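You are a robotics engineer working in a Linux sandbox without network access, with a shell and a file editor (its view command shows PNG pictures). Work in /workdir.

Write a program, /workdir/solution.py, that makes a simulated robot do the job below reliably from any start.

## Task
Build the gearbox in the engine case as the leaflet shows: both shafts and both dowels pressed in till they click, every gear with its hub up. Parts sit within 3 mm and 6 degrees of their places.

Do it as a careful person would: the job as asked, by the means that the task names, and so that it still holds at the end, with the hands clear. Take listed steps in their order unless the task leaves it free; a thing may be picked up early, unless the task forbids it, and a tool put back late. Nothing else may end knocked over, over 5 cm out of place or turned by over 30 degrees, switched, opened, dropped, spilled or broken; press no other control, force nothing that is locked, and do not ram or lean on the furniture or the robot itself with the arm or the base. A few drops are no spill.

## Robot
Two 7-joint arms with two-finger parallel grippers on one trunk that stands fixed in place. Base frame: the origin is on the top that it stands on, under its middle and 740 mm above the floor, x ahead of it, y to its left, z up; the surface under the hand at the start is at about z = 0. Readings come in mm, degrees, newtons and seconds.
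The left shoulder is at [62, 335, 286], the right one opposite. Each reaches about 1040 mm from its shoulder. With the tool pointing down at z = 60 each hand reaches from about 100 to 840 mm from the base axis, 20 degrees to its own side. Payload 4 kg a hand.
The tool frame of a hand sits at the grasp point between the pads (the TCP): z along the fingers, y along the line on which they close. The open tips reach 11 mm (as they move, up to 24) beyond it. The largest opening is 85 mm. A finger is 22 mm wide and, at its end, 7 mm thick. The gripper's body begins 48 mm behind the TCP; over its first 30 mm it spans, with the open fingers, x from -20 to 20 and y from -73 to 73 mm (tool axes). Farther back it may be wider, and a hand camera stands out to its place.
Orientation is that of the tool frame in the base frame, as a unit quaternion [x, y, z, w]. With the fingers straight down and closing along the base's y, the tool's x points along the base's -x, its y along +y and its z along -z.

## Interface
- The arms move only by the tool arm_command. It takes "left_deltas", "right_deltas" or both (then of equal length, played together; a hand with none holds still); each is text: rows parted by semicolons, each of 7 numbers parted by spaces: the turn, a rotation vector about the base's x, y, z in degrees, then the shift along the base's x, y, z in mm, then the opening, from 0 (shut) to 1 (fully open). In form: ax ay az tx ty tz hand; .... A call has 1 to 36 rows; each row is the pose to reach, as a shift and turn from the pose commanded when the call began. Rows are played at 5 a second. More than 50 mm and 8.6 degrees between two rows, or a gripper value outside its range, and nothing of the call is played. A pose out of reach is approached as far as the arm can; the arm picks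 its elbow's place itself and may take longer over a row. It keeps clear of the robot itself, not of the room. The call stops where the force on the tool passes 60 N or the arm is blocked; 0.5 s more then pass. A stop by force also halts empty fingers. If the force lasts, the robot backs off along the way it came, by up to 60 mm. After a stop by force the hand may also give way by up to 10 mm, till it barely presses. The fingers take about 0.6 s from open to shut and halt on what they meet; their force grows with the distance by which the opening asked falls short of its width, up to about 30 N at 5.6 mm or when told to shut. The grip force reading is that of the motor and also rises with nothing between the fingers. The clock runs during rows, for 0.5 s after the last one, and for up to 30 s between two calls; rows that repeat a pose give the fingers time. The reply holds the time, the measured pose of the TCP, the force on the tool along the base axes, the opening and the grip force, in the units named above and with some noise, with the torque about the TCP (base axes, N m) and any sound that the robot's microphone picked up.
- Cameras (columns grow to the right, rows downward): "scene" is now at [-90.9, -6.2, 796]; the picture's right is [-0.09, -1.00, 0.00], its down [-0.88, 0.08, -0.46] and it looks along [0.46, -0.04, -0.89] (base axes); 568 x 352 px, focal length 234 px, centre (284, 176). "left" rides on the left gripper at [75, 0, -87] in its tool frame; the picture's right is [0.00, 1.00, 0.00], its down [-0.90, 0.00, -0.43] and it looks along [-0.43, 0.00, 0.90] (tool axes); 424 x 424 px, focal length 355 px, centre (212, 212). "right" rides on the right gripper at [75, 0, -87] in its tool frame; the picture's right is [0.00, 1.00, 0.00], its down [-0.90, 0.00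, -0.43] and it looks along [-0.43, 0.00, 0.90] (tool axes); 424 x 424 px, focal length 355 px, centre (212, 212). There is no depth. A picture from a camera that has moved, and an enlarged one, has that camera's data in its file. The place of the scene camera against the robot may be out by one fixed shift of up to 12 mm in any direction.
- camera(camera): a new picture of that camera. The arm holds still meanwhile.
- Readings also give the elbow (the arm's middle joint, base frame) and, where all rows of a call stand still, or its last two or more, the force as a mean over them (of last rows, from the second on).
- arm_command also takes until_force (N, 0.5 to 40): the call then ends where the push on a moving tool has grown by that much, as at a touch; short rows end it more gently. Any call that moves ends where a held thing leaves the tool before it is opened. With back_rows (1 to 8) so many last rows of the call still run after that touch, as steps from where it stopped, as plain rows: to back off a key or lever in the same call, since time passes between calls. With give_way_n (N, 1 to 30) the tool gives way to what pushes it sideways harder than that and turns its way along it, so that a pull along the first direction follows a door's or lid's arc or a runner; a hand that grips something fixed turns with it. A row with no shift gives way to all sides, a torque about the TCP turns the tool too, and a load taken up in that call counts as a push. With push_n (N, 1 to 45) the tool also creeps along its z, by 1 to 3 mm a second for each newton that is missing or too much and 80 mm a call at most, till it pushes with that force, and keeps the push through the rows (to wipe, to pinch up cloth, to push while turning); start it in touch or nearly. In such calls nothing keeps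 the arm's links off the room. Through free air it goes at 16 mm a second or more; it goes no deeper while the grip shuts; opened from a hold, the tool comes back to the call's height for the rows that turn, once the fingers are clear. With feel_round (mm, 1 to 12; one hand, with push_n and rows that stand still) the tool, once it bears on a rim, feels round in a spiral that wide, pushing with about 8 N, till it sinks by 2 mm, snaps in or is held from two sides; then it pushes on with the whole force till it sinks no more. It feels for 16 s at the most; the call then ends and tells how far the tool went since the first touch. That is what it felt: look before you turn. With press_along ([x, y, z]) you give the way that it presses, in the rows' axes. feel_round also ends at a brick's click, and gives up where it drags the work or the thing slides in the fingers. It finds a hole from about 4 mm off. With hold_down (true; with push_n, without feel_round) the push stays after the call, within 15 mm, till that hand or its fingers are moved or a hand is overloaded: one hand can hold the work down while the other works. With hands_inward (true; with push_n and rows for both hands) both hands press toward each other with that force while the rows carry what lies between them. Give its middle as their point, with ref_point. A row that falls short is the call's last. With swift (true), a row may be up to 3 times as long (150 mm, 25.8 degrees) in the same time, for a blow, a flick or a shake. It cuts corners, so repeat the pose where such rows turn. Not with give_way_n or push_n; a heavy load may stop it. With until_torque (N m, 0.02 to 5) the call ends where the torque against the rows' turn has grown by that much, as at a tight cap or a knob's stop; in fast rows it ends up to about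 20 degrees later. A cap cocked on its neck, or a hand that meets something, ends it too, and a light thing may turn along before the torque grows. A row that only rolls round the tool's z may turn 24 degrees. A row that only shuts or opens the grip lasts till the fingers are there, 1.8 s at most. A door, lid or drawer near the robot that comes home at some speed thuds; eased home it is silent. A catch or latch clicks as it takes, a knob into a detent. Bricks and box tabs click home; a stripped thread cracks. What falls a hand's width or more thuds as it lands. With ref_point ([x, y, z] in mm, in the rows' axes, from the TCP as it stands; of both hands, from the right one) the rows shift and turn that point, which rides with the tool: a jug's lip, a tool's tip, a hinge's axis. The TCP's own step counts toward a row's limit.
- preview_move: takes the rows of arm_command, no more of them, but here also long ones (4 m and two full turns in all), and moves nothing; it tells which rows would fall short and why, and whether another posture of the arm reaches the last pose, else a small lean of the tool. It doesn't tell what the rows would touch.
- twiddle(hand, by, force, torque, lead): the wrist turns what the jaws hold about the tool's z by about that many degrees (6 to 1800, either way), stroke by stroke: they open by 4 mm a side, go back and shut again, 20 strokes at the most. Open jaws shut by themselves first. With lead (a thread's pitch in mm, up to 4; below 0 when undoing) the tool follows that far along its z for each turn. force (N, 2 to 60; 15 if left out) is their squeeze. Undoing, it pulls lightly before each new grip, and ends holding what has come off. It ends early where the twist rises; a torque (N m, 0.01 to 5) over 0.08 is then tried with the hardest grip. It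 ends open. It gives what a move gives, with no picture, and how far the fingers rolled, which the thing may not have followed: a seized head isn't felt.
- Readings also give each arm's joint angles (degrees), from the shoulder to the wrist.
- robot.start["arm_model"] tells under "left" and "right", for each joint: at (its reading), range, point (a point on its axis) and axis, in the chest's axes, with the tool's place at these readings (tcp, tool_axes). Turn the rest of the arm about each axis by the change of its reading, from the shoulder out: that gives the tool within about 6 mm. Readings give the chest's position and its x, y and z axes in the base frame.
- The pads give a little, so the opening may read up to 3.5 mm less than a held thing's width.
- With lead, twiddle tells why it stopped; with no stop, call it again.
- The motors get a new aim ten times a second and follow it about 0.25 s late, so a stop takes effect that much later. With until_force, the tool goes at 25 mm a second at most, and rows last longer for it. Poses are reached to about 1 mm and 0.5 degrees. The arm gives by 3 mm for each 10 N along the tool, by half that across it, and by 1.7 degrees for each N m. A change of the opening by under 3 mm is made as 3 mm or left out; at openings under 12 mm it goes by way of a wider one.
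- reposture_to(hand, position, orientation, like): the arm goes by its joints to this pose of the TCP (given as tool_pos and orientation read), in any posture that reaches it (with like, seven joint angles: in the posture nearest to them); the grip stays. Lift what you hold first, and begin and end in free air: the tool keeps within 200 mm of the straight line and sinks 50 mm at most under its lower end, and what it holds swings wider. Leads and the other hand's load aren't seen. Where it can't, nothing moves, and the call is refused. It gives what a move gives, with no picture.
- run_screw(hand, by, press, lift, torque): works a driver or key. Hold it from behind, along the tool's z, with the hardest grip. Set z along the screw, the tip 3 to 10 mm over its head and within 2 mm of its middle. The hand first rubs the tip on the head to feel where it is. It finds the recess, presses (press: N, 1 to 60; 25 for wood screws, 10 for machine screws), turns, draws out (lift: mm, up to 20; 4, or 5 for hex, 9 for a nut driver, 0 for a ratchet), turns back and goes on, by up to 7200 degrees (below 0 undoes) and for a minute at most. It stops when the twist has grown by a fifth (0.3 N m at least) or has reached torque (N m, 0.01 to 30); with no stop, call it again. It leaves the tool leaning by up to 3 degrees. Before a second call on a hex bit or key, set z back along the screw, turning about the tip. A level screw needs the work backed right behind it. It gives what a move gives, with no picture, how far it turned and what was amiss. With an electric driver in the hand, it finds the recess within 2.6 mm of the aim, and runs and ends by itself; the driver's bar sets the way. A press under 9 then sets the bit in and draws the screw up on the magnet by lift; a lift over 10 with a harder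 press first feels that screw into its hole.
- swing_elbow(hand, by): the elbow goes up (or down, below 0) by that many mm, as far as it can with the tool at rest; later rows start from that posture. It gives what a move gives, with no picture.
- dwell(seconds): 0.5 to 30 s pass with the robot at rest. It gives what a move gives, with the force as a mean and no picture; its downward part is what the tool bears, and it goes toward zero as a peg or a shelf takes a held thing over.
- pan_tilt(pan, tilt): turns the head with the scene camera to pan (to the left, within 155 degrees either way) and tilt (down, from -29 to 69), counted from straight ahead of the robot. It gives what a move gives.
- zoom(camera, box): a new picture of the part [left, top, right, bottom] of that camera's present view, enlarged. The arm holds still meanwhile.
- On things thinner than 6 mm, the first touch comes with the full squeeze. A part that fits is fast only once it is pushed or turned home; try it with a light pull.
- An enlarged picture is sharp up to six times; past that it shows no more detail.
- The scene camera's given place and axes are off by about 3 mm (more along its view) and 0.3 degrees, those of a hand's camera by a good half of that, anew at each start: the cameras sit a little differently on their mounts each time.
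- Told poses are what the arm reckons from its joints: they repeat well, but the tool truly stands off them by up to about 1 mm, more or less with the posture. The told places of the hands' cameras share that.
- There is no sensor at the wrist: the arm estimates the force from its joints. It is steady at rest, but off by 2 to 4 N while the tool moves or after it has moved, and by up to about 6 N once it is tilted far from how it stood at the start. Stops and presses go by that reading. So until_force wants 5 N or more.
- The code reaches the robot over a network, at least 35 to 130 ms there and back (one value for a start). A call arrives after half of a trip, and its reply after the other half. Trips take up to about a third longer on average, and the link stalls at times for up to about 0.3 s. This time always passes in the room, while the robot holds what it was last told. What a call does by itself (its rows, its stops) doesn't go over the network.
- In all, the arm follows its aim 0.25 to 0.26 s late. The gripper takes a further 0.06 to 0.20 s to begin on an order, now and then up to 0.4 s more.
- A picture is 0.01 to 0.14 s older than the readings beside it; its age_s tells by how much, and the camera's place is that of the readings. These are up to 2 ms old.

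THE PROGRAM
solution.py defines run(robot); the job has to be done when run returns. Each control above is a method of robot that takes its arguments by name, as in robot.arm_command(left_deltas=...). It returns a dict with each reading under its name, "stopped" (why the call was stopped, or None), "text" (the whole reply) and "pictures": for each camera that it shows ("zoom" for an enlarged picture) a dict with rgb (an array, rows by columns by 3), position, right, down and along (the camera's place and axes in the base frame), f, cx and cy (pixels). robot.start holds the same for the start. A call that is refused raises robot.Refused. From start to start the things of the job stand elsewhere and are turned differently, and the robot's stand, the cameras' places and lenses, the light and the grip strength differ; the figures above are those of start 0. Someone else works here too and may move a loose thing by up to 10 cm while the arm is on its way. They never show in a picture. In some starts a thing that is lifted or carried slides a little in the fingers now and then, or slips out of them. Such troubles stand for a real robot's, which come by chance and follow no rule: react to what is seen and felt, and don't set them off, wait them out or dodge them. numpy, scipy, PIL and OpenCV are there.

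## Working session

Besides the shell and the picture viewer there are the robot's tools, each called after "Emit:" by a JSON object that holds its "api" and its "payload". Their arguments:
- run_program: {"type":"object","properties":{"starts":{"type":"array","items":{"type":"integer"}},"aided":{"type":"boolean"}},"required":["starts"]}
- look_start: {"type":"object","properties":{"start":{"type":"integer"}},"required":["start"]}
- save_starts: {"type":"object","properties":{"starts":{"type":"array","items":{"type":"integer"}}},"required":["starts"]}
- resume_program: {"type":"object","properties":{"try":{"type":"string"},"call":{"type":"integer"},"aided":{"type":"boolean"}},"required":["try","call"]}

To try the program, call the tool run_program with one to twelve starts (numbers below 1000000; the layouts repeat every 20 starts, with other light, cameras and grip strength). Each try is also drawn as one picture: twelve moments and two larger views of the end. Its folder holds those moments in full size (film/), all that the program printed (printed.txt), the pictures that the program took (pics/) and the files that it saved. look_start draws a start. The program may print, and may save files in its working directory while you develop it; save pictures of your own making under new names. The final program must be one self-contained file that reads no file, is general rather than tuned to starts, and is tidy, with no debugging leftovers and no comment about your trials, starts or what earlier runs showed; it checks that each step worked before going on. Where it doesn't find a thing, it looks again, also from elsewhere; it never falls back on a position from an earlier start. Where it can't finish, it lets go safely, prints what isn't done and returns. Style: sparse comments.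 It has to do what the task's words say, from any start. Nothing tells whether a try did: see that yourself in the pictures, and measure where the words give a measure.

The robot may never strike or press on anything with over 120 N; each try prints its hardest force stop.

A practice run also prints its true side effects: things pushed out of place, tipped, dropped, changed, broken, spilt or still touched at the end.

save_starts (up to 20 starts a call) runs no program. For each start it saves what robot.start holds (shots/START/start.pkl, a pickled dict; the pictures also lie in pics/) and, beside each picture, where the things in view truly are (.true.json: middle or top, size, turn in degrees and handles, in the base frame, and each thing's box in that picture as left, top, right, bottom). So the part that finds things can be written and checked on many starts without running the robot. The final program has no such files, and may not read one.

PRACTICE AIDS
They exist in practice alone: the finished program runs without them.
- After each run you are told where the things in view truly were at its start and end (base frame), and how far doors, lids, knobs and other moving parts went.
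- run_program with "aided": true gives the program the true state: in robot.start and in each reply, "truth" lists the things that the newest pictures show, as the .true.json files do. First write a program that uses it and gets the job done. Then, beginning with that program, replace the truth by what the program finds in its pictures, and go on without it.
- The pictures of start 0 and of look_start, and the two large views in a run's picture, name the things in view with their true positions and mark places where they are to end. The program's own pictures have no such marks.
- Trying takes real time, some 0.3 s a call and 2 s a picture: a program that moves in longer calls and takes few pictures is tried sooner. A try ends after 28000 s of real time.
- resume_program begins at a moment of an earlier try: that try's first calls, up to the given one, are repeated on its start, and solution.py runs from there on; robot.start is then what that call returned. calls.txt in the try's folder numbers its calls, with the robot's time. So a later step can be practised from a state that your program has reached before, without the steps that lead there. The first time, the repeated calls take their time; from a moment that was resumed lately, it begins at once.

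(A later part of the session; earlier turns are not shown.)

```bash
cd /workdir && cat dev/p6_plan.py
```

```text
# ---------------------------------------------------------------- room to move

MARGINS, LAST_RESORT = (1, 4, 12), 3
Route = namedtuple('Route', 'start postures')


class Space:
    """The heights of all that one arm has to keep clear of, on a grid of 1 mm."""
    corner, size = np.array([-100, -800]), np.array([950, 1600])

    def __init__(self, bench, arm, without=()):
        self.bench, self.arm = bench, arm
        board, case = bench.board, bench.case
        solids = [board.at(solid) for solid in (BOARD_BLOCK, MAT_BLOCK, RACK_BLOCK)] + bench.bodies(without)
        solids += [case.at(np.c_[CASE_WALL, np.full(len(CASE_WALL), CASE_FLOOR)]), *map(case.at, CASE_POSTS + CASE_RIBS)]
        solids += [case.at(cylinder(7.3, FLANGE, centre=lug)) for lug in LUGS]
        solids += [case.at(np.vstack([cylinder(3.4, FLANGE, centre=end) for end in ends]))
                   for ends in zip(CASE_WALL, CASE_WALL[1:])]
        solids += [bench.leaflet.at(block((-212, 212), (z * LEAFLET_SLOPE - 2, 195), (0, z + 3)))
                   for z in range(0, LEAFLET_TOP, 3)]
        for side in (-1, 1):
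            # Past the ends of the board, where the parts give out, there may be rags and a wall.
            edge = max([400] + [side * board.local(part.pose.p)[0] for part in bench.parts if part.pose]) + 45
            solids += [board.at(block((edge + z / 1.5, 900), (z / 2 - 85, 600), (0, z)) * [side, 1, 1])
                       for z in range(0, 151, 10)]
            solids += [board.at(block((690, 900), (-500, 600), (0, 2000 if side > 0 else 220)) * [side, 1, 1])]
        heights = self.drawn(solids)
        self.heights = {LAST_RESORT: cv2.dilate(heights, np.ones((2 * LAST_RESORT + 1,) * 2))}
        for margin in MARGINS:
            # The robot's own parts are drawn amply, and less so for the ways than for the places they lead to.
            own = [cylinder(66 - margin, 350, centre=arm.shoulder[:2]), cylinder(80 - margin, 900),
                   cylinder(66 - margin, 900, centre=arm.shoulder[:2] * [1, -1]),
                   cylinder(97 - margin, 900, centre=arm.rest.at(15 * X)[:2] * [1, -1])]
            self.heights[margin] = np.maximum(cv2.dilate(heights, np.ones((2 * margin + 1,) * 2)), self.drawn(own))

    def drawn(self, solids):
        heights = np.zeros(self.size[::-1], np.float32)
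        for solid in sorted(solids, key=lambda points: points[:, 2].max()):
            cells = (solid[:, :2] - self.corner).round().astype(np.int32)
            cv2.fillConvexPoly(heights, cv2.convexHull(cells), float(solid[:, 2].max()))
        return heights

    def under(self, points, margin):
        i, j = np.clip((points[:, :2] - self.corner).round().astype(int), 0, self.size - 1).T
        return self.heights[margin][j, i]

    def gap(self, pose, opening, margin, load=np.zeros((0, 3))):
        """How far the hand could sink before it comes within the margin of something."""
        pads, rest = hand_points(round(opening))
        near, far = pose.at(np.vstack([pads, load])), pose.at(rest)
        return min((near[:, 2] - self.under(near, margin)).min(), (far[:, 2] - self.under(far, margin)).min() - margin)

    def squeeze(self, pose, opening):
        """A cost that grows as the room round the hand gets tight."""
        return sum(cost for margin, cost in ((4, 4.0), (12, 1.5)) if self.gap(pose, opening, margin) < -2.5)

    def under_shelf(self, q, room=50):
        tool, elbow = self.arm.forward(q)
        forearm = np.linspace(tool.p - HAND * tool.axis, elbow, 8)
        edge = np.array([self.bench.board.p[0] + 90, 625])
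        return np.hypot(*(edge - forearm[:, ::2]).clip(0).T).min() > room

    def posture(self, pose, like=None):
        q = self.arm.posture(pose, like)
        return q if q is not None and self.under_shelf(q) else None

    def roomy(self, pose, margin):
        return self.gap(pose, max(self.arm.width, self.arm.opening), margin, self.arm.sagged()) > margin

    def straight(self, goal):
        """Whether a short straight move to the goal will do."""
        postures = [self.posture(pose, self.arm.joints) for pose in self.arm.line(goal, 5)]
        return (all(q is not None and np.abs(q - self.arm.joints).max() < 35 for q in postures)
                and all(self.roomy(pose, 4) for pose in self.arm.line(goal, 5)))

    def passable(self, a, b, margin):
        return all(self.under_shelf(q, 44) and self.roomy(self.arm.forward(q)[0], margin)
                   for q in np.linspace(a, b, int(np.abs(b - a).max() / 2) + 2))

    def route(self, goal):
        """A pose above the hand and postures from there to above the goal, all with room to spare."""
        arm = self.arm
        outer, inner = (Pose(arm.mirror @ point, tool_axes(azimuth * arm.sign))
                        for point, azimuth in (([260, 320, 200], 0), ([270, 130, 200], -40)))
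        for margin, vias in product((12, 4, LAST_RESORT), ([], [outer], [inner], [outer, inner], [inner, outer])):
            for floor in range(60, 281, 10):
                poses = [stop.shifted(Z * max(floor - stop.p[2], 0)) for stop in (arm.aim, *vias, goal)]
                postures = [arm.joints if near(poses[0], arm.aim, 1, 1) else self.posture(poses[0], arm.joints)]
                postures += map(self.posture, poses[1:])
                if all(q is not None for q in postures) and all(
                        self.passable(a, b, margin) for a, b in zip(postures, postures[1:])):
                    return Route(poses[0], postures)
        return None

    def flat_spots(self, count=4):
        """Bare places on the board or the table, handy for the arm, to set a part down."""
        spots = []
        for x in range(-400, 401, 20):
            for y in range(-200, 201, 20):
                point = self.bench.board.at([x, y, 0])
                point[2] = self.bench.ground(point)
                tops = self.under(point + np.vstack([cylinder(r, 0) for r in range(0, 101, 20)]), 12).reshape(6, -1)
                room = np.argmax(np.r_[(np.abs(tops - point[2]) > 2.5).any(1), True])
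                q = self.arm.posture(Pose(point + 25 * Z, tool_axes(bearing(point - self.arm.shoulder))))
                if room > 2 and q is not None:
                    cost = strain(q) - 2 * room + np.linalg.norm(point - self.bench.case.p) / 60 + 3 * (point[2] == 0)
                    spots.append((cost, len(spots), point))
        kept = []
        for _, _, point in sorted(spots):
            if all(np.linalg.norm(point - other) > 50 for other in kept):
                kept.append(point)
        return kept[:count]


# ---------------------------------------------------------------- choosing how to hold and to set down

PURPOSES = 'fit', 'stand', 'lay'
Grasp = namedtuple('Grasp', 'cost arm pose width opening')
Release = namedtuple('Release', 'cost pose opening q')


def strain(q):
    """A cost for postures near the limits of the elbow, the wrist and its roll."""
    return max(q[3] - 134, 0) * .4 + max(45 - q[3], 0) * .15 + max(abs(q[5]) - 95, 0) * .2 + max(abs(q[6]) - 140, 0) * .1


def pad_pose(frame, spin, pitch, corner, low, width):
    """Tool pose with the pads' lowest corner at a given height over the frame's origin and so far to the side."""
    R = tool_axes(spin, pitch)
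    across, along = 11 * np.cos(np.radians(pitch)), 11 * np.sin(np.radians(abs(pitch)))
    tips = np.copysign(1, pitch) * (corner + across) * heading(spin) + (low + along) * Z
    return frame @ Pose(tips - tip_depth(width) * R[:, 2], R)


def axial_grips(shape, foot, axis, sizes, by_hub):
    """Grips from the upper end of a part that stands, with the hand leaning by one of the sizes."""
    frame = Pose(foot, np.eye(3) if axis[2] > .9975 else swing(Z, axis) @ turn(Z, bearing(axis)))
    for size, side, spin in product(sizes, (1, -1), range(0, 360, 15)):
        corner = -11 * max(1 - size / 35, .3)
        if size or side > 0:
            yield pad_pose(frame, spin, side * size, corner, shape.grip_level, shape.width), shape.width, .12 * size
            if by_hub and size <= 20:
                tool = pad_pose(frame, spin, side * size, corner, shape.face + 1, shape.hub_width)
                yield tool, shape.hub_width, 5 + .25 * size


def slanted_grips(shape, foot, axis):
    """Grips on a lying part with which the hand can set it upright."""
    frame = Pose(foot, swing(Z, axis) @ turn(Z, bearing(axis)))
    for size, side, roll in product((35, 45, 55), (1, -1), (0, -12, 12)):
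        corner = min(shape.width / 2 - .9 - 22 * np.cos(np.radians(size)), -3)
        low = 1.5 if shape.two_way else shape.grip_level
        pose = pad_pose(frame, 90 - 90 * side + roll, side * size, corner, low, shape.width)
        yield pose, shape.width, .1 * abs(size - 45)


def pinches(shape, pose):
    """Grips from above on a lying part, across it or on its ends, to get it out of a tight place."""
    ways = [(level, 0, width, max(.9 - width / 2, -6), abs(level - shape.height / 2) / 8, 4 - 12 * isinstance(shape, Shaft))
            for level, width in shape.waists()]
    for askew in range(-32, 33, 8) if shape is DOWEL else [0] * (shape.height < OPENING):
        span = shape.height * np.cos(np.radians(askew)) + shape.width * np.sin(np.radians(abs(askew)))
        lows = (max(.9 - shape.width / 2, -6), 3), (-1, 5), (min(shape.width / 3, 8) - .8, 9)
        ways += [(shape.height / 2, 90 + askew, span, low, cost + .25 * abs(askew), -2) for low, cost in lows]
    for way, back, pitch, roll in product(ways, (0, 180), (0, -15, 15, -30, 30), (0, -12, 12)):
        level, spin, span, low, cost, last = way
        frame = Pose(pose.at(Z * level), turn(Z, bearing(pose.axis)) @ turn(heading(spin), roll))
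        for corner, side in product(range(-11, last + 1, 3), (1,) if pitch else (1, -1)):
            tool = pad_pose(frame, spin + back, pitch or side * .01, corner, low, span)
            yield tool, span, cost + .1 * abs(pitch) + .3 * abs(corner + 11 - abs(pitch) / 4)


def grips(shape, pose, purpose):
    """Tool poses that close on the part, each with the width and a cost."""
    ends = [(pose.p, pose.axis), (pose.at(Z * shape.height), -pose.axis)][:1 + shape.two_way]
    if purpose == 'lay':
        if abs(pose.axis[2]) <= .5:
            yield from pinches(shape, pose)
        elif isinstance(shape, Gear) and pose.axis[2] < 0:
            for size, extra in ((45, 0), (35, 2), (55, 0), (0, 25), (15, 25)):
                yield from ((tool, width, cost + extra) for tool, width, cost
                            in axial_grips(shape, pose.at(Z * shape.face), -pose.axis, [size], by_hub=False))
        return
    for foot, axis in ends:
        if axis[2] > .5:
            yield from axial_grips(shape, foot, axis, range(0, 11 if shape is DOWEL else 61, 10), isinstance(shape, Gear))
        elif axis[2] > -.5 and (purpose == 'stand' or shape is not DOWEL):
            yield from slanted_grips(shape, foot, axis)


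def squared(shape, hold):
    """How a part comes to lie between the pads: they centre it and turn it into their plane."""
    axis = unit(hold.axis * ([1, 0, 1] if abs(hold.axis[1]) < .7 else Y))
    return Pose(shape.middle(hold) * [1, 0, 1] - axis * shape.height / 2, swing(hold.axis, axis) @ hold.R)


def footing(shape, hold, purpose):
    """The point on which a held part is to stand and its upward direction, in the tool frame."""
    if purpose == 'lay' and abs(hold.axis[2]) < .9:
        up = unit(hold.axis * hold.axis[2] - Z)
        return shape.middle(hold) - shape.radius * up, up
    if hold.axis[2] > 0 and (shape.two_way or purpose == 'lay'):
        return hold.at(Z * shape.height), -hold.axis
    return hold.p, hold.axis


def poses_over(point, foot, up):
    level = swing(up, Z)
    level = turn(Z, 90 - bearing(level[:, 1])) @ level
    return [Pose(point - R @ foot, R) for R in (turn(Z, a) @ level for a in range(0, 360, 15))]


def handy(space, shape, pose):
    """Whether the arm could take a part that lies so with a grip that sets it upright."""
    return any(all(space.posture(tool.shifted(Z * rise)) is not None for rise in (0, 80)) and space.gap(tool, width + 7, 4) > -3
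               for tool, width, cost in grips(shape, pose, 'stand') if not cost)


def releases(space, part, hold, width, purpose, spots=()):
    """The ways in which the arm can bring a held part to its seat or to a free spot."""
    case = space.bench.case
    foot, up = footing(part.shape, hold, purpose)
    slides = purpose == 'fit' and not part.pressed_in
    rise = part.entry - part.seat.p[2] if purpose == 'fit' else 0
    spare = rise - 20 if slides else rise - 6 if rise else 5 if purpose == 'lay' else 2
    found = []
    for rank, point in enumerate([case.at(part.seat.p)] if purpose == 'fit' else spots):
        for pose in poses_over(point, foot, up):
            if angle(pose.axis, -Z) > 68 or space.posture(pose.shifted(Z * (rise + 20))) is None:
                continue
            for opening in (width + 12, width + 6):
                short = max(.4 - min(space.gap(pose, w, 1) for w in (width, opening)), 0)
                short = short + 2 if short and slides else short
                low = pose.shifted(Z * short)
                q = space.posture(low)
                if short <= spare + .8 and q is not None:
                    cost = strain(q) + space.squeeze(low, opening) + short * (.04 if slides else 1) + rank
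                    cost += (opening < width + 12) + 15 * (purpose == 'lay' and not handy(space, part.shape, pose @ hold))
                    found.append(Release(cost, low, opening, q))
                    break
    return found


def detour(arm, pose, q, kept):
    """A cost for the way to a pose, and for giving up the axes that were chosen before."""
    changed = kept is not None and Rotation.from_matrix(pose.R @ kept.T).magnitude() > np.radians(9)
    return np.abs(q - arm.joints).max() / 90 + 5 * changed


def room_for(space, pose, width):
    """The widest opening with which the fingers get to a pose, and how far they have to stay above it."""
    shut = space.gap(pose, width, 1)
    for opening in (width + 14, width + 7, width + 4) if shut > -1.5 else ():
        gap = min(shut, space.gap(pose, opening, 1), space.gap(pose.shifted(-20 * pose.axis), opening, 1))
        if gap > -1.5:
            return opening, max(.5 - gap, 0)
    return None, None


def best_grasp(spaces, part, active, kept=None, tried=()):
    """The best way to take a part: straight to its seat if it can be, else to set it down more handily."""
    shape = part.shape
    for purpose in PURPOSES:
        found = []
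        for space in spaces:
            arm, options = space.arm, {}
            spots = space.flat_spots() if purpose != 'fit' else ()
            for pose, width, cost in grips(shape, part.pose, purpose):
                opening, short = room_for(space, pose, width)
                q = space.posture(pose) if opening else None
                if q is None or space.posture(pose.shifted(60 * Z - 20 * pose.axis)) is None:
                    continue
                pose = pose.shifted(Z * short)
                hold = squared(shape, pose.inverse() @ part.pose)
                key = np.round(np.r_[footing(shape, hold, purpose)[1] * 8, width]).astype(int).tobytes()
                if key not in options:
                    options[key] = releases(space, part, hold, width, purpose, spots)
                if options[key]:
                    cost += min(release.cost + np.abs(release.q - q).max() / 100 for release in options[key])
                    cost += (strain(q) + space.squeeze(pose, opening) + 40 / (opening - width)
                             + 1.5 * short + 6 * abs(pose.R[2, 1]) + angle(pose.axis, -Z) / 40
                             + detour(arm, pose, q, kept) + 1.5 * (arm is not active)
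                             + 2 * sum(near(pose, other, 6, 20) for other in tried))
                    found.append(Grasp(cost, arm, pose, width, opening))
        if found:
            return min(found, key=lambda grasp: grasp.cost)
    return None
```

```bash
cd /workdir && cat dev/p7_job.py
```

```text
# ---------------------------------------------------------------- the job

HEAD_FIELD = 460, 240


class Job:
    def __init__(self, robot):
        self.robot = robot
        self.arms = [Arm(robot, side) for side in ('left', 'right')]
        self.arm = self.arms[1]
        self.bench = Bench()
        self.scene_error = np.zeros(3)
        self.head_record = self.hand_record = self.viewpoint = None

    def space(self):
        return Space(self.bench, self.arm, [self.arm.load])

    def travel(self, goal):
        arm, space = self.arm, self.space()
        postures = []
        while not postures and not space.straight(goal):
            route = space.route(goal)
            if not route:
                raise Trouble(f'no free way for the {arm.side} arm')
            if near(route.start, arm.aim, 1, 1):
                postures = route.postures
            else:
                arm.move(route.start)
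        for a, b in zip(postures, postures[1:]):
            for q in np.linspace(a, b, int(np.abs(b - a).max() / 70) + 2)[1:]:
                arm.settle(q)
        arm.move(goal)

    def park(self):
        if not near(self.arm.aim, self.arm.rest, 5, 5):
            self.travel(self.arm.rest)

    def use(self, arm):
        if arm is not self.arm:
            self.park()
            self.arm = arm

    # Looking

    def mosaic(self):
        """The bench as the head sees it, put together from six enlarged pictures."""
        self.robot.pan_tilt(pan=0, tilt=62)
        whole, f = Picture.of(self.robot.start['pictures']['scene']), 1200
        tile = np.array(whole.rgb.shape[1::-1])
        size = tile * whole.f / f
        shots = [[self.robot.zoom(camera='scene', box=np.r_[corner, corner + size].tolist())['pictures']['zoom']
                  for corner in whole.centre + .5 + size * [(-1.5, row), (-.5, row), (.5, row)]] for row in (-1, 0)]
        rgb = np.vstack([np.hstack([shot['rgb'] for shot in row]) for row in shots])
        return Picture.of(dict(shots[0][0], rgb=rgb, f=f, cx=1.5 * tile[0], cy=tile[1]), self.scene_error)

    def survey(self):
        """Finds the case and all loose parts anew."""
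        bench, first = self.bench, self.bench.board is None
        if not first:
            self.park()
        picture = self.mosaic()
        board = bench.find_board(picture)
        if board.score < .3:
            raise Trouble('the parts board is not in view')
        if first:
            sight = picture.pose.p - board.pose.p
            self.scene_error = -sight * board.pose.p[2] / sight[2]
            picture.pose = picture.pose.shifted(self.scene_error)
        bench.board = Pose((board.pose.p + first * self.scene_error) * [1, 1, 0], turn(Z, bearing(board.pose.R[:, 0])))
        bench.case, bench.leaflet = bench.find_case(picture).pose, bench.find_leaflet(picture).pose
        bench.scan(picture, bench.board.p, HEAD_FIELD, [part for part in bench.loose() if part is not self.arm.load])
        if not self.head_record:
            self.align(picture)
        for part in sorted(bench.loose(), key=lambda part: -part.shape.radius):
            if not part.pose and not self.arm.load:
                self.search(part, picture)

    def align(self, picture):
        """Corrects what the head saw by a look at the case from close by, and keeps both pictures."""
        bench = self.bench
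        case, middle = bench.case, bench.case.at(CASE_MIDDLE)
        self.hover_over(middle)
        close = self.find_case(middle, 140)
        error, bench.case = (bench.case.p - case.p) * [1, 1, 0], case
        bench.shift(error)
        self.scene_error += error
        picture.pose = picture.pose.shifted(error)
        self.head_record, self.hand_record = bench.record(picture), bench.record(close)
        self.viewpoint = self.arm, self.arm.aim

    def hover_over(self, point, facing=None, normal=Z):
        """Brings the camera of the handier arm high over a point, if need be with the tool's y facing a given way."""
        options = []
        for arm in self.arms if facing is None and not self.arm.load else [self.arm]:
            space = Space(self.bench, arm, [arm.load])
            for azimuth, pitch, away in product(range(0, 360, 15), (0, -20, 20), (210, 170)):
                R = tool_axes(azimuth, pitch)
                pose = Pose(point - R @ [15, 0, away], R)
                q = space.posture(pose)
                if q is not None and space.roomy(pose, 12):
                    way = np.abs(q - arm.joints).max() / 80 if facing is None else angle(R[:, 1], facing) / 5
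                    slant = 30 * max(.5 - abs(unit(pose.at(arm.lens.pose.p) - point) @ normal), 0)
                    cost = strain(q) + way + slant + abs(pitch) / 5 - away / 40 + (arm is not self.arm)
                    options.append((cost + 10 * (not space.roomy(pose, 1)), arm, pose))
        if not options:
            raise Trouble('a place is out of reach')
        _, arm, pose = min(options, key=lambda option: option[0])
        self.use(arm)
        self.travel(pose)

    def clues(self, part, picture):
        """Lists of places where a missing part may be, the likeliest first."""
        bench, seat = self.bench, self.bench.case.at(part.seat.p)
        if part.lost_at is not None and np.linalg.norm((part.lost_at - seat)[:2]) < 30:
            yield [seat + Z * (part.shape.height / 2 + rise) for rise in np.arange(0, part.entry - part.seat.p[2] + 15, 12)]
        yield from bench.changes(picture, self.head_record, part.shape, bench.board.p, HEAD_FIELD)
        if part.lost_at is not None:
            yield [np.r_[part.lost_at[:2], level] for level in bench.levels(part.shape, part.lost_at)]
            self.use(self.viewpoint[0])
            self.travel(self.viewpoint[1])
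            middle = bench.case.at(CASE_MIDDLE)
            yield from bench.changes(self.find_case(middle, 140), self.hand_record, part.shape, middle, (130, 130))
        middle = bench.board.at(16 * Z)
        view = picture.without([bench.case.at(CASE_HULL), *bench.known()]).warped(middle, -Z, 1.3, HEAD_FIELD)
        yield from ([spot] for spot in busy_spots(view, middle)[:3])
        for x, way in zip(range(-360, 361, 180), (1, -1, 1, -1, 1)):
            yield from ([bench.board.at([x, y * way, 16])] for y in (-150, 0, 150))

    def search(self, part, picture):
        """Goes over the bench with the hand cameras for a part that the head did not recognise."""
        bench = self.bench
        for places in self.clues(part, picture):
            middle = places[len(places) // 2]
            self.arm.opening = OPENING
            try:
                self.hover_over(middle, None, X if isinstance(part.shape, Shaft) else Z)
            except Trouble:
                continue
            if len(places) == 1 or not self.examine(part, places, .5):
                bench.scan(self.arm.look(middle, 125), middle, (125, 125), [part])
            if part.pose:
                return
        bench.mistakes.clear()

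    def find_case(self, point, half):
        bench = self.bench
        picture = self.arm.look(point, half).without(bench.known())
        fit = refine(picture, CASE, bench.case, [3, 3, 1, .1, .1, 1], (2, 1, .5))
        if fit.score < .6:
            elsewhere = bench.find_case(self.arm.look(point, 300)).pose
            fit = max(fit, refine(picture, CASE, elsewhere, [3, 3, 1, .1, .1, 1], (2, 1, .5)), key=score_of)
        if fit.score < .4:
            raise Trouble('the case is not where it was')
        bench.case = fit.pose
        return picture

    def glance(self, part, places, least):
        """A picture of some places that lie one behind the other, and the part's pose if it shows there."""
        bench, shape, middle = self.bench, part.shape, np.mean(places, 0)
        within = max(14, shape.height / 3)
        half = max(shape.radius, shape.height / 2) + 11 + within + np.ptp(places, axis=0).max() / 4
        higher = [body for body in bench.known([part]) if body[:, 2].max() > middle[2] + shape.radius]
        picture = self.arm.look(middle, half).without(higher)
        return picture, bench.recognise(picture, shape, places, least, within, guess=part.pose)

    def examine(self, part, places, least):
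        """Looks for the part near some places; tells whether it is there."""
        picture, part.pose = self.glance(part, places, least)
        if part.pose and isinstance(part.shape, Shaft) and not self.bench.in_rack(part.pose, picture.pose.p):
            self.cross_check(part, picture)
        elif part.pose:
            part.pose = self.bench.settled(picture, part.shape, part.pose)
        return bool(part.pose)

    def cross_check(self, part, first):
        """One picture leaves a stray shaft's height, slope and direction in doubt; a second from aside settles them."""
        arm, shape, middle = self.arm, part.shape, part.shape.middle(part.pose)
        sight = unit(middle - first.pose.p)
        about = unit(part.pose.axis - sight * (sight @ part.pose.axis))
        space = self.space()
        aside = next(filter(space.straight, (pivoted(arm.aim, middle, turn(about, a)) for a in (18, -18, 11, -11))), None)
        if aside:
            arm.move(aside)
            second, other = self.glance(part, [middle], .4)
            fit = triangulate(shape, [first, second], [part.pose, other or part.pose])
            part.pose = fit.pose if fit.score > .55 and self.bench.above_ground(shape, fit.pose) else None

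    def spot(self, part):
        """Finds a loose part anew from close by; tells whether it lay where it was thought to."""
        bench, shape = self.bench, part.shape
        middle = shape.middle(part.pose)
        sight = unit(middle - self.arm.pose.at(self.arm.lens.pose.p))
        if self.examine(part, [middle + sight * off for off in (0, -10, 10)], .47 if bench.obscure(part) else .58):
            return True
        bench.scan(self.arm.look(middle, 200), middle, (130, 130), [part])
        if not part.pose or np.linalg.norm(shape.middle(part.pose) - middle) > 20:
            bench.mistakes.append((shape, middle))
            part.lost_at = middle if part.lost_at is None else part.lost_at
        if not part.pose:
            raise Trouble(f'the {part.name} is not where it was')
        return False

    def check_hold(self):
        """Sees how the part lies in the hand now; tells whether it could make that out."""
        arm = self.arm
        shape = arm.load.shape
        picture = arm.look(shape.middle(arm.load.pose), max(shape.radius, shape.height / 2) + 12)
        picture.pose = arm.pose.inverse() @ picture.pose
        picture.mask[:] = 1
        slack = [.05, .2, 2, .05, .05, 5] if arm.load.pressed_in else [1.5, .3, 2, .3, 2, 5]
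        fit = polish(picture, shape, arm.hold, slack)
        if fit.score < .55 or isinstance(shape, Shaft):
            pivot, down = Pose(Z * (tip_depth(arm.width) - 5), np.eye(3)), -arm.pose.R[2] * [1, 0, 1]
            if isinstance(shape, Shaft):
                changes, down = product(range(-3, 55, 3), [0]), -arm.hold.axis
            else:
                changes, slack = product(range(-3, 13, 3), range(-24, 25, 6)), [2, .3, 2, .5, 4, 3]
            guesses = [Pose(pivot.p + slide * down, turn(Y, tilt)) @ pivot.inverse() @ arm.hold for slide, tilt in changes]
            other = max((refine(picture, shape, guess, slack, (1.5, .8)) for guess in guesses), key=score_of)
            other = polish(picture, shape, other.pose, slack)
            fit = other if other.score > fit.score + .1 else fit
        if fit.score > .4:
            # A small change is as likely an error of sight as a slide.
            change = fit.pose.p - arm.hold.p
            arm.hold = fit.pose.shifted(-change / 2) if np.linalg.norm(change) < 1.5 else fit.pose
            arm.load.pose = arm.pose @ arm.hold
        return fit.score > .4

    def seen_seated(self, part):
        bench, shape = self.bench, part.shape
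        seat = bench.case @ part.seat
        picture = self.arm.look(shape.middle(seat), max(shape.radius, shape.height / 2) + 20)
        for shaft in [other for other in bench.parts if other.fitted and isinstance(other.shape, Shaft)]:
            pose = bench.pose_of(shaft)
            picture.hide(pose.at(shaft.shape.above(seat.p[2] + shape.height - pose.p[2])))
        fit = polish(picture, shape, seat, [.7, .7, 4, 2, 2, 5])
        return fit.score > .45 and bench.at_seat(part, fit.pose)

    def seated(self, part):
        """Whether the part shows at its seat, from where the hand is or else from above."""
        if self.arm.lens.sees(self.arm.pose.local(self.bench.case.at(part.seat.p))) and self.seen_seated(part):
            return True
        seat = self.bench.case.at(part.seat.p)
        self.hover_over(seat, self.bench.case.R[:, 0] * self.arm.sign)
        self.find_case(seat, 130)
        return self.seen_seated(part)

    # Taking

    def approach(self, part):
        """Hovers over the part till the arm that is to take it has had a fresh look at it."""
        fresh, kept, tried = False, None, list(part.tried)
        for looks in range(5):
            middle = part.shape.middle(part.pose)
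            normal = part.pose.axis if isinstance(part.shape, Gear) or abs(part.pose.axis[2]) > .6 else Z
            grasp = best_grasp([Space(self.bench, arm, [part]) for arm in self.arms], part, self.arm, kept, tried)
            if not grasp and fresh:
                break
            if not grasp:
                self.hover_over(middle, None, normal)
                fresh = self.spot(part)
                continue
            part.tried.append(grasp.pose)
            hover = grasp.pose.shifted(-20 * grasp.pose.axis)
            tips = hover.at(hand_points(round(grasp.opening))[0])[:, 2].min()
            hover = hover.shifted(Z * max(part.pose.at(part.shape.hull)[:, 2].max() + 35 - tips, 20))
            if fresh and grasp.arm is self.arm:
                self.arm.opening = min(grasp.opening, OPENING)
                self.travel(hover)
                return grasp
            self.use(grasp.arm)
            self.arm.opening = min(grasp.opening + 20, OPENING)
            if looks and not fresh or abs(unit(hover.at(self.arm.lens.pose.p) - middle) @ normal) < .7:
                self.hover_over(middle, hover.R[:, 1], normal)
            else:
                self.travel(hover)
            fresh, kept = self.spot(part), grasp.pose.R
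        raise Trouble(f'no way to take the {part.name}')

    def take(self, part):
        shape = part.shape
        if not part.pose:
            raise Trouble(f'the {part.name} cannot be found')
        grasp = self.approach(part)
        arm, hover, planned = self.arm, self.arm.aim, part.pose
        arm.move(grasp.pose.shifted(-20 * grasp.pose.axis), 15)
        picture = arm.look(shape.middle(planned), max(shape.radius, shape.height / 3) + 12)
        fit = polish(picture, shape, planned, [2, 2, .1, .1, .1, 3])
        if fit.score > (.5 if self.bench.obscure(part) else .35):
            part.pose = fit.pose
        elif not self.bench.obscure(part):
            raise Trouble(f'the {part.name} has been moved')
        goal = grasp.pose.shifted(shape.middle(part.pose) - shape.middle(planned))
        if not arm.feel(goal) and np.linalg.norm(arm.pose.p - goal.p) > 2.5:
            raise Trouble(f'something is in the way of the {part.name}')
        arm.grip(0)
        if abs(arm.width - grasp.width) > 3:
            part.fumbles += 1
            if part.fumbles % 3 == 0:
                self.bench.rule_out(part)
            raise Trouble(f'the {part.name} is not between the fingers')
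        arm.load, arm.hold, arm.load_width = part, squared(shape, arm.pose.inverse() @ part.pose), arm.width
        arm.move(arm.aim.shifted(Z * min(hover.p[2] - arm.aim.p[2], 40)), 10)

    # Putting

    def plan_release(self, purposes, kept):
        """The purpose, the release and a pose to hover at above it."""
        arm, space, part = self.arm, self.space(), self.arm.load
        for purpose in purposes:
            options = releases(space, part, arm.hold, arm.width, purpose, space.flat_spots() if purpose != 'fit' else ())
            for release in sorted(options, key=lambda way: way.cost + 1.5 * detour(arm, way.pose, way.q, kept))[:5]:
                clear = 45 if isinstance(part.shape, Shaft) else 15 if purpose == 'fit' and not part.pressed_in else 35
                hover = release.pose.shifted(clear * Z)
                if purpose == 'fit':
                    hover = self.over(hover, self.bench.case.p[2] + part.entry + clear)
                if space.straight(hover) or space.route(hover):
                    return purpose, release, hover
        raise Trouble(f'no way to set the {part.name} down')

    def over(self, pose, height):
        """The pose raised till the lowest point of the load is at a height."""
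        return pose.shifted(Z * (height - pose.at(self.arm.carried())[:, 2].min()))

    def put(self, part, purposes=PURPOSES):
        arm, bench, fresh = self.arm, self.bench, False
        for _ in range(6):
            purpose, release, hover = self.plan_release(purposes, arm.aim.R if fresh else None)
            if fresh and near(hover, arm.aim, 12, 8):
                break
            seat = bench.case.at(part.seat.p * [1, 1, 0] + DECK * Z)
            slanted = angle(hover.axis, -Z) > 23
            if purpose == 'fit' and slanted:
                self.hover_over(seat, hover.R[:, 1])
                self.find_case(seat, 130)
            self.travel(hover)
            if purpose == 'fit' and not slanted:
                self.find_case(seat, 70 if part.pressed_in else 120)
            if purpose != 'lay' and not self.check_hold() and purpose == 'fit':
                purposes = PURPOSES[1:]
            fresh = True
        else:
            raise Trouble(f'no steady hold on the {part.name}')
        if purpose != 'fit':
            if arm.feel(release.pose.shifted(8 * Z), 8, 5):
                arm.feel(release.pose, 6, 2)
            self.let_go(release, hover)
        elif part.pressed_in:
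            self.press_in(part, release, hover)
        else:
            self.slide_on(part, release, hover)

    def let_go(self, release, hover):
        self.arm.grip(release.opening)
        self.arm.move(self.arm.aim.shifted(Z * (hover.p[2] - self.arm.aim.p[2])), 20)

    def depth(self, part):
        """How far the foot of the held part is below the mouth of its seat."""
        foot, _ = footing(part.shape, self.arm.hold, 'fit')
        return part.entry - self.bench.case.local(self.arm.pose.at(foot))[2]

    def slide_on(self, part, release, hover):
        arm, goal = self.arm, release.pose
        arm.move(hover.shifted(-8 * Z))
        for force in (8, 12, 16):
            if arm.feel(goal, force) or arm.pose.p[2] - goal.p[2] < 3 or self.depth(part) < 8:
                break
            # Caught on the shaft's shoulder, which has pushed the hand toward its middle.
            aside = 1.3 * (arm.pose.p - arm.aim.p) * [1, 1, 0]
            goal = goal.shifted(aside)
            arm.play([arm.aim.shifted(aside + 2 * Z)])
        if self.depth(part) < 8:
            arm.move(hover)
            return
        self.let_go(release, hover)
        part.pose, part.lost_at = None, self.bench.case.at(part.seat.p)
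        part.fitted = self.seated(part)
        if not part.fitted:
            raise Trouble(f'the {part.name} is not at its seat')

    def clicked(self):
        return any(arm.clicked for arm in self.arms)

    def entered(self, part):
        return self.clicked() or self.depth(part) > 3

    def press_in(self, part, release, hover):
        arm = self.arm
        if arm.feel(hover.shifted(Z * (self.depth(part) + 4)), 8, 5):
            arm.feel(release.pose.shifted(-2 * Z), 8, 1.5)
        early = self.depth(part) < -6
        if not early and not self.entered(part):
            arm.play([arm.aim] * 10, push_n=10, feel_round=min(3 + 1.5 * part.misses, 6), press_along=[0, 0, -1])
        if not self.entered(part):
            part.misses += 1
            arm.move(arm.aim.shifted(10 * Z), 10)
            arm.move(hover, 10)
            if early or part.misses % 3 == 0:
                self.put(part, PURPOSES[1:])
            return
        if not self.clicked():
            left = part.entry - part.seat.p[2] - self.depth(part)
            arm.feel(arm.aim.shifted(-Z * (left + 10)), 30, 1.5)
        arm.play([arm.aim.shifted(Z * (arm.pose.p[2] - arm.aim.p[2]))])
        self.let_go(release, hover.shifted(Z * part.shape.height / 2))
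        part.pose, part.lost_at = None, self.bench.case.at(part.seat.p)
        self.press_home(part)

    def press_home(self, part):
        """Unless it has clicked, pushes on top of a part that stands in its seat with the shut fingers."""
        arm = self.arm
        if not self.clicked():
            top = self.bench.case.at(part.seat.at(Z * part.shape.height))
            above = Pose(top + Z * (tip_depth(0) + 25), swing(arm.aim.axis, -Z) @ arm.aim.R)
            self.travel(above)
            arm.grip(0)
            arm.feel(above.shifted(-40 * Z), 38, 2)
            arm.move(above)
        part.fitted = self.clicked()
        if not part.fitted:
            part.misses += 1
            raise Trouble(f'the {part.name} did not click')

    def finish(self, part):
        """Completes a part that is found standing at its seat."""
        part.pose = None
        if part.pressed_in:
            self.press_home(part)
        part.fitted = True

    # The whole

    def recover(self, part):
        """Lets go of what is not held, and finds out how things stand."""
        arm = self.arm
        if not arm.load:
            arm.grip(max(arm.opening, arm.width + 10))
            by_seat = np.linalg.norm((arm.aim.p - self.bench.case.at(part.seat.p))[:2]) < 80
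            if by_seat and not part.fitted and not part.pose and self.seated(part):
                self.finish(part)
        self.survey()

    def persist(self, step, part=None, tries=4):
        """Repeats a step till it tells that it is done."""
        trouble, past = None, []
        for _ in range(tries):
            try:
                if trouble and part:
                    self.recover(part)
                trouble = None
                if step() is not False:
                    return
            except (Trouble, self.robot.Refused) as error:
                trouble = error
                past.append(str(error))
                if past.count(str(error)) > 4 and not isinstance(error, Slipped):
                    break
        raise Trouble(trouble or f'the {part.name} does not go on')

    def advance(self, part):
        """Takes the part and puts it in its seat, or down in a handier way; tells whether it is fitted."""
        if not part.fitted and not self.arm.load:
            if part.pose and self.bench.at_seat(part, part.pose):
                self.finish(part)
            else:
                self.take(part)
        if not part.fitted:
            self.put(part)
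        return part.fitted

    def build(self):
        for arm in self.arms:
            self.persist(arm.wake)
        self.persist(self.survey)
        for part in self.bench.parts:
            for arm in self.arms:
                arm.clicked = False
            self.persist(lambda: self.advance(part), part, 20)

    def leave(self):
        """Sets down what is still in the hand and takes the arms out of the way."""
        arm = self.arm
        if arm.load:
            self.put(arm.load, PURPOSES[1:])
        if arm.opening < arm.width:
            arm.grip(arm.width + 10)
        self.park()


def run(robot):
    job = Job(robot)
    for stage in (job.build, lambda: job.persist(job.leave)):
        try:
            stage()
        except Trouble as trouble:
            print(f'Stopped: {trouble}.')
    if job.bench.loose():
        print('Not fitted:', ', '.join(part.name for part in job.bench.loose()))
```

```bash
cd /workdir && cat dev/trace.py dev/vt.py lg.sh an.sh; cat /tmp/d8.py; cat /tmp/d10.py
```

```text
# ======================= development tracer =======================
import pickle, time, traceback, os
from PIL import Image
np.set_printoptions(suppress=True, precision=1, linewidth=220)
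_LOG = open('log.txt', 'w'); _S = dict(n=0, depth=0, t=0, pic=0, truth=[], troubles=[])
def _log(*a): print('%3d %5.1f' % (_S['n'], _S['t']), ' ' * _S['depth'], *a, file=_LOG, flush=True)
class _Robot:
    def __init__(s, r): s.r = r; s.start = r.start; s.Refused = r.Refused
    def __getattr__(s, name):
        f = getattr(s.r, name)
        def call(**k):
            try: r = f(**k)
            except Exception as e: _log('REFUSED', name, str(e)[:300]); raise
            _S['n'] += 1; _S['t'] = r.get('time_s', _S['t'])
            if r.get('truth') and r.get('pictures'): _S['truth'] = r['truth']
            side = k.get('hand') or ('left' if 'left_deltas' in k else 'right' if 'right_deltas' in k else None)
            extra = [l[:200] for l in r['text'].split('\n') if not l.startswith(('left', 'right', 'chest', 'head pan', 'time_s', 'stops so far', 'picture', 'truth', 'zoom'))]
            extra = [l.replace('the force on the tool changed by as much as was asked', 'FORCE').split('; the commanded')[0] for l in extra]
            if side:
                opts = {a: b for a, b in k.items() if a not in ('left_deltas', 'right_deltas', 'hand', 'position', 'orientation', 'like')}
                R = Rotation.from_quat(r[side + '_orientation']).as_matrix()
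                _log('.', name[:3], side[0], opts or '', np.array(r[side + '_tool_pos']), 'az%.0f t%.1f' % (bearing(R[:, 1]) + 90, angle(R[:, 2], -Z)), 'F', np.array(r[side + '_ft_force']), 'w', r[side + '_width'], extra or '')
            return r
        return call
def _overlay(pic, shape, pose, tag):
    im = (255 * (pic.rgb / 255) ** .7).astype(np.uint8); im[pic.mask < .5, 2] = 140
    _, px, _ = pic.trace(shape.contour(pose.local(pic.pose.p)), pose)
    for u in px:
        if np.abs(u).max() < 1e4: cv2.circle(im, tuple(u.round().astype(int).tolist()), 0 + (im.shape[1] > 600), (255, 0, 0), -1)
    Image.fromarray(im).save('o%03d_%s.jpg' % (_S['n'], tag), quality=88)
def _true(part, seat=False):
    name = 'hollow dowel' if part.shape is DOWEL else part.name
    ts = [t for t in _S['truth'] if t['name'] == name]
    pose = _JOB.bench.case @ part.seat if seat else _JOB.bench.pose_of(part)
    if not ts or not pose: return ''
    m = part.shape.middle(pose); t = min(ts, key=lambda t: np.linalg.norm(m - t['centre']))
    return 'TRUE %s t%s err %s' % (t['centre'], t.get('tilt'), m - t['centre'])
_PICS = []
def _wrapfit(name):
    f = globals()[name]
    def g(picture, shape, *a, **k):
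        outer = not _S['pic']; _S['pic'] += 1
        try: fit = f(picture, shape, *a, **k)
        finally: _S['pic'] -= 1
        if outer and _S.get('in') not in ('survey', 'search', 'clues', None) and not (name == 'refine' and _S['in'] == 'check_hold'):
            m = shape.middle(fit.pose); d = m - (shape.middle(a[0]) if isinstance(a[0], Pose) else a[0])
            _log('~', name, '%.2f' % fit.score, m, 'moved', d, 'tilt %.1f' % tilt_of(fit.pose))
            _overlay(picture, shape, fit.pose, _S['in'])
            _PICS.append(dict(n=_S['n'], where=_S['in'], fn=name, rgb=cv2.imencode('.png', picture.rgb.astype(np.uint8))[1], mask=np.packbits(picture.mask > .5), pose=tuple(picture.pose), f=picture.f, centre=picture.centre,
                              shape=[i for i, s in enumerate(SHAPES) if s is shape][0], start=tuple(a[0]), fit=(fit.score, tuple(fit.pose)), truth=_S['truth'], tool=tuple(_JOB.arm.pose), side=_JOB.arm.side))
        return fit
    globals()[name] = g
SHAPES = [CASE, MAIN_SHAFT, COUNTERSHAFT, *SILVER, *BLACK, BUSH, DOWEL, BOARD, LEAFLET, PADS]
for _n in ('find', 'polish', 'refine'): _wrapfit(_n)
def _dump():
    t = lambda p: p and tuple(p); b = _JOB.bench
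    pickle.dump(dict(board=t(b.board), case=t(b.case), leaflet=t(b.leaflet), parts=[(t(p.pose), p.fitted) for p in b.parts], active=_JOB.arms.index(_JOB.arm), truth=_S['truth'],
        arms=[dict(pose=t(a.pose), aim=t(a.aim), joints=a.joints, width=a.width, opening=a.opening, hold=t(a.hold), load=a.load and b.parts.index(a.load)) for a in _JOB.arms]), open('state%03d.pkl' % _S['n'], 'wb'))
def _wrap(name):
    f = getattr(Job, name)
    def g(self, *a, **k):
        part = a[0] if a and isinstance(a[0], Part) else None
        _log('>', name, part.name if part else ''); _S['depth'] += 1; old = _S.get('in'); _S['in'] = name
        try:
            r = f(self, *a, **k)
            part = part or (self.arm.load if name == 'check_hold' else None)
            if name == 'survey':
                for p in self.bench.loose(): _log('  ', p.name, p.pose and (p.shape.middle(p.pose), round(tilt_of(p.pose))))
                _log('   case', self.bench.case.p, 'scene', self.scene_error, 'lens', [a.lens.pose.p for a in self.arms])
            if name in ('examine', 'check_hold', 'seen_seated'): _log('=', r, _true(part, name == 'seen_seated'), part.pose and 't%.0f' % tilt_of(part.pose))
            if name == 'approach': _log('= grasp %.1f' % r.cost, r.arm.side, r.pose.p, 'w %.0f open %.0f' % (r.width, r.opening))
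            if name == 'plan_release': _log('=', r[0], '%.1f' % r[1].cost, r[1].pose.p, 'open %.0f' % r[1].opening)
            return r
        except Trouble as e:
            if not getattr(e, 'seen', 0): e.seen = 1; _log('TROUBLE', e); _dump(); _S['troubles'].append('%d:%s' % (_S['n'], str(e).replace('the ', '')[:45]))
            if 'cannot be found' in str(e) or len(_S['troubles']) > MAX_TROUBLES or len({t.split(':')[1] for t in _S['troubles'][-3:]} | {len(_S['troubles']) > 2}) == 2 and len(_S['troubles']) > 2 and 'slip' not in _S['troubles'][-1]: raise SystemError('too many troubles')
            raise
        finally: _S['depth'] -= 1; _S['in'] = old
    setattr(Job, name, g)
MAX_TROUBLES = 7
for _n, _f in list(vars(Job).items()):
    if callable(_f) and _n not in ('__init__', 'space', 'over', 'depth', 'use', 'build', 'mosaic', 'let_go', 'persist', 'clicked', 'clues', 'glance', 'entered'): _wrap(_n)
_mosaic = Job.mosaic
def _m(self):
    p = _mosaic(self); pickle.dump(dict(rgb=p.rgb.astype(np.uint8), pose=tuple(p.pose), f=p.f, centre=p.centre), open('mosaic%03d.pkl' % _S['n'], 'wb')); return p
Job.mosaic = _m
_init = Job.__init__
def _i(self, robot):
    global _JOB
    _JOB = self; _init(self, robot)
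Job.__init__ = _i
_run = run
def run(robot):
    t0 = time.time()
    try: _run(_Robot(robot))
    except Exception: _log(traceback.format_exc()); print(traceback.format_exc().strip().split('\n')[-1][:100])
    pickle.dump(_PICS, open('fits.pkl', 'wb'))
    print('fitted %d, %d calls, sim %.0f s, real %.0f s' % (sum(p.fitted for p in _JOB.bench.parts), _S['n'], _S['t'], time.time() - t0), _S['troubles'])
import sys,glob,pickle,time
src=''.join(open('/workdir/dev/'+f).read() for f in sorted(__import__('os').listdir('/workdir/dev')) if f[0]=='p' and f[1].isdigit())
exec(compile(src,'lib','exec'))
from PIL import Image
np.set_printoptions(suppress=True,precision=2,linewidth=200)
NAMES={'largest silver gear':SILVER[0],'large silver gear':SILVER[1],'small silver gear':SILVER[2],'smallest silver gear':SILVER[3],'small black gear':BLACK[0],'middle black gear':BLACK[1],'large black gear':BLACK[2],'bronze bush':BUSH,'hollow dowel':DOWEL,'black main shaft':MAIN_SHAFT,'silver countershaft':COUNTERSHAFT}
def overlay(pic,items,scale=1,gamma=.7):
    im=(255*(pic.rgb/255)**gamma).astype(np.uint8); im=cv2.resize(im,None,fx=scale,fy=scale,interpolation=cv2.INTER_CUBIC)
    for sh,pose in items:
        _,px,_=pic.trace(sh.contour(pose.local(pic.pose.p)),pose)
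        for u in px:
            if np.abs(u).max()<1e4: cv2.circle(im,tuple(((u+.5)*scale-.5).round().astype(int)),1,(255,0,0),-1)
    return im
def grid(ims,cols,out='/tmp/m.png'):
    h=max(i.shape[0] for i in ims); w=max(i.shape[1] for i in ims); M=np.zeros((h*((len(ims)+cols-1)//cols),w*cols,3),np.uint8)
    for k,i in enumerate(ims): M[k//cols*h:k//cols*h+i.shape[0],k%cols*w:k%cols*w+i.shape[1]]=i
    Image.fromarray(M).save(out)
import json
def truth(start,extra=()):
    T=list(extra)
    for f in glob.glob('/workdir/shots/%d/pics/*.true.json'%(start%20)):
        d=json.load(open(f)); T+=d if isinstance(d,list) else d.get('things',[])
    out=[]
    for t in T:
        if not any(o['name']==t['name'] and np.linalg.norm(np.subtract(o['centre'],t['centre']))<5 for o in out): out.append(t)
    return out
def surveys():
    for f in sorted(glob.glob('/workdir/runs/*_start*/survey.pkl')):
        c=pickle.load(open(f,'rb')); n=int(f.split('start')[1].split('/')[0]); yield n,Picture.of(c),truth(n,c.get('truth',()))
SHAPES = [CASE, MAIN_SHAFT, COUNTERSHAFT, *SILVER, *BLACK, BUSH, DOWEL, BOARD, LEAFLET, PADS]
class Fake:
    def __init__(s,n): s.start=pickle.load(open('/workdir/shots/%d/start.pkl'%n,'rb'))
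def fits(run):
    out=[]
    for d in pickle.load(open(glob.glob('/workdir/runs/%s*/fits.pkl'%run)[0],'rb')):
        rgb=cv2.imdecode(d['rgb'],1); p=Picture(rgb,Pose(*d['pose']),d['f'],d['centre']); p.mask=np.unpackbits(d['mask'])[:rgb.shape[0]*rgb.shape[1]].reshape(rgb.shape[:2]).astype(np.float32)
        d['pic']=p; d['shape']=SHAPES[d['shape']]; d['fit']=Fit(d['fit'][0],Pose(*d['fit'][1])); d['tool']=Pose(*d['tool']); d['start']=Pose(*d['start']) if len(d['start'])==2 else np.array(d['start']); out.append(d)
    return out
def state(run,n):
    d=glob.glob('/workdir/runs/%s*'%run)[0]; s=pickle.load(open(d+'/state%03d.pkl'%n,'rb')); P=lambda t: t and Pose(*t)
    job=Job(Fake(int(d.split('start')[1])%20)); b=job.bench; b.board,b.case,b.leaflet=P(s['board']),P(s['case']),P(s['leaflet'])
    for p,(pose,f) in zip(b.parts,s['parts']): p.pose,p.fitted=P(pose),f
    for a,v in zip(job.arms,s['arms']):
        a.pose,a.aim,a.hold,a.joints,a.width,a.opening=P(v['pose']),P(v['aim']),P(v['hold']),v['joints'],v['width'],v['opening']; a.load=None if v['load'] is None else b.parts[v['load']]
    job.arm=job.arms[s['active']]; job.truth=s['truth']; return job
def mosaic(run,n):
    c=pickle.load(open(glob.glob('/workdir/runs/%s*'%run)[0]+'/mosaic%03d.pkl'%n,'rb')); return Picture(c['rgb'],Pose(*c['pose']),c['f'],c['centre'])
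def shots(run,point,lo=0,hi=10**6,hand=True):
    "pictures of a run that show a point"
    d=glob.glob('/workdir/runs/%s*'%run)[0]
    for f in sorted(glob.glob(d+'/pics/*.png')):
        n=int(f.split('/')[-1].split('_')[0])
        if not lo<=n<=hi: continue
        j=json.load(open(f[:-4]+'.json'))
        if hand!=(j['position'][2]<600): continue
        j['rgb']=np.array(Image.open(f).convert('RGB')); j['position']=np.array(j['position']); p=Picture.of(j)
        u=p.project(point)
        if p.pose.local(point)[2]>30 and (u>40).all() and (u<np.array(p.rgb.shape[1::-1])-40).all(): yield n,p
#!/bin/bash
# lg.sh RUNGLOB FROM TO : log lines for calls FROM..TO without the bookkeeping lines
cat /workdir/runs/$1*/log.txt | awk -v a=$2 -v b=$3 '$1+0>=a && $1+0<=b' | grep -v -E "> (travel|plan_release|approach|find_case|check_hold|spot|take|put|park|hover_over|seated|seen_seated)|^ *(File|return|r = f|~|\^|raise|self\.|During|Trace)" | sed -E 's/ +/ /g; s/\(right hand\)|\(left hand\)//; s/until_force/uf/; s/stopped in row/row/' | cut -c1-${4:-200}
#!/bin/bash
# an.sh RUN : large forces, stops and case positions in a log
cat /workdir/runs/$1*/log.txt | python3 -c "
import sys,re
last=None
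for l in sys.stdin:
    m=re.search(r'F \[\s*(\S+)\s+(\S+)\s+(\S+?)\s*\]',l); big=m and max(abs(float(v)) for v in m.groups())>9 and 'snap' not in l
    c=re.search(r'~ refine \S+ \[\s*(\S+)\s+(\S+)\s+(\S+?)\s*\] moved \[\s*(\S+)\s+(\S+)',l); mv=c and max(abs(float(c[4])),abs(float(c[5])))>3
    if big or mv or 'TROUBLE' in l or 'stopped' in l and 'FORCE' not in l or 'REFUSED' in l or 'thud' in l or 'feel_round' in l or '> press_home' in l or '> search' in l: print(re.sub(' +',' ',l.rstrip())[:${2:-150}])
"
exec(open('/workdir/dev/vt.py').read())
ims=[]
for a in sys.argv[1:]:
    run,lo,hi=a.split(':'); by={}
    for d in fits(run):
        if int(lo)<=d['n']<=int(hi) and d['shape'] is not CASE:
            by.setdefault(d['n'],[]).append(d)
    for n,ds in by.items():
        d=ds[-1] if ds[-1]['fn']=='refine' else max(ds,key=lambda d:d['fit'].score)
        sh=d['shape']; c=sh.middle(d['fit'].pose); p=d['pic']; h=max(sh.radius,sh.height/2)+14
        v=p.warped(c,unit(c-p.pose.p),140/h,h); im=overlay(v,[]); o=overlay(v,[(sh,d['fit'].pose)]); im=(im*.45+o*.55).astype(np.uint8)[:281,:281]; im[v.mask[:281,:281]<.5,2]=160
        cv2.putText(im,'%s:%d %s %.2f t%.0f'%(run[-2:],n,d['where'][:5],d['fit'].score,tilt_of(d['fit'].pose)),(3,14),0,.5,(255,255,0),1); cv2.putText(im,str(c.round()),(3,275),0,.5,(255,255,0),1); ims.append(im)
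grid(ims,min(6,len(ims)))
exec(open('/workdir/dev/vt.py').read())
import collections
ims=[]
for a in sys.argv[1:]:
    run,n,pi=a.split(':'); job=state(run,int(n)); b=job.bench; part=b.parts[int(pi)]; sh=part.shape
    print(run,part.name,b.case.local(sh.middle(part.pose)),'axis',b.case.R.T@part.pose.axis,[ (t['centre'],t['tilt']) for t in job.truth if t['name']==part.name])
    sp=Space(b,job.arm,[part])
    for purpose in PURPOSES:
        best=[]
        for pose,w,c in grips(sh,part.pose,purpose):
            best.append((min(sp.gap(pose,w,1),sp.gap(pose,w+4,1)),sp.gap(pose.shifted(-20*pose.axis),w+4,1),w,c,angle(pose.axis,-Z),sp.posture(pose) is not None))
        best.sort(reverse=True); print(purpose,len(best),[np.round(x,1).tolist() for x in best[:3]])
    t=time.time(); g=best_grasp([Space(b,a,[part]) for a in job.arms],part,job.arm); print('->',g and (round(g.cost,1),g.arm.side,g.width,g.opening,round(angle(g.pose.axis,-Z))),'%.1fs'%(time.time()-t))
    c=sh.middle(part.pose); S=[p for m,p in shots(run,c,int(n)-3,int(n))]
    if S: v=S[-1].warped(c,unit(c-S[-1].pose.p),3,75); ims.append(overlay(v,[(sh,part.pose)]))
grid(ims,4)
```

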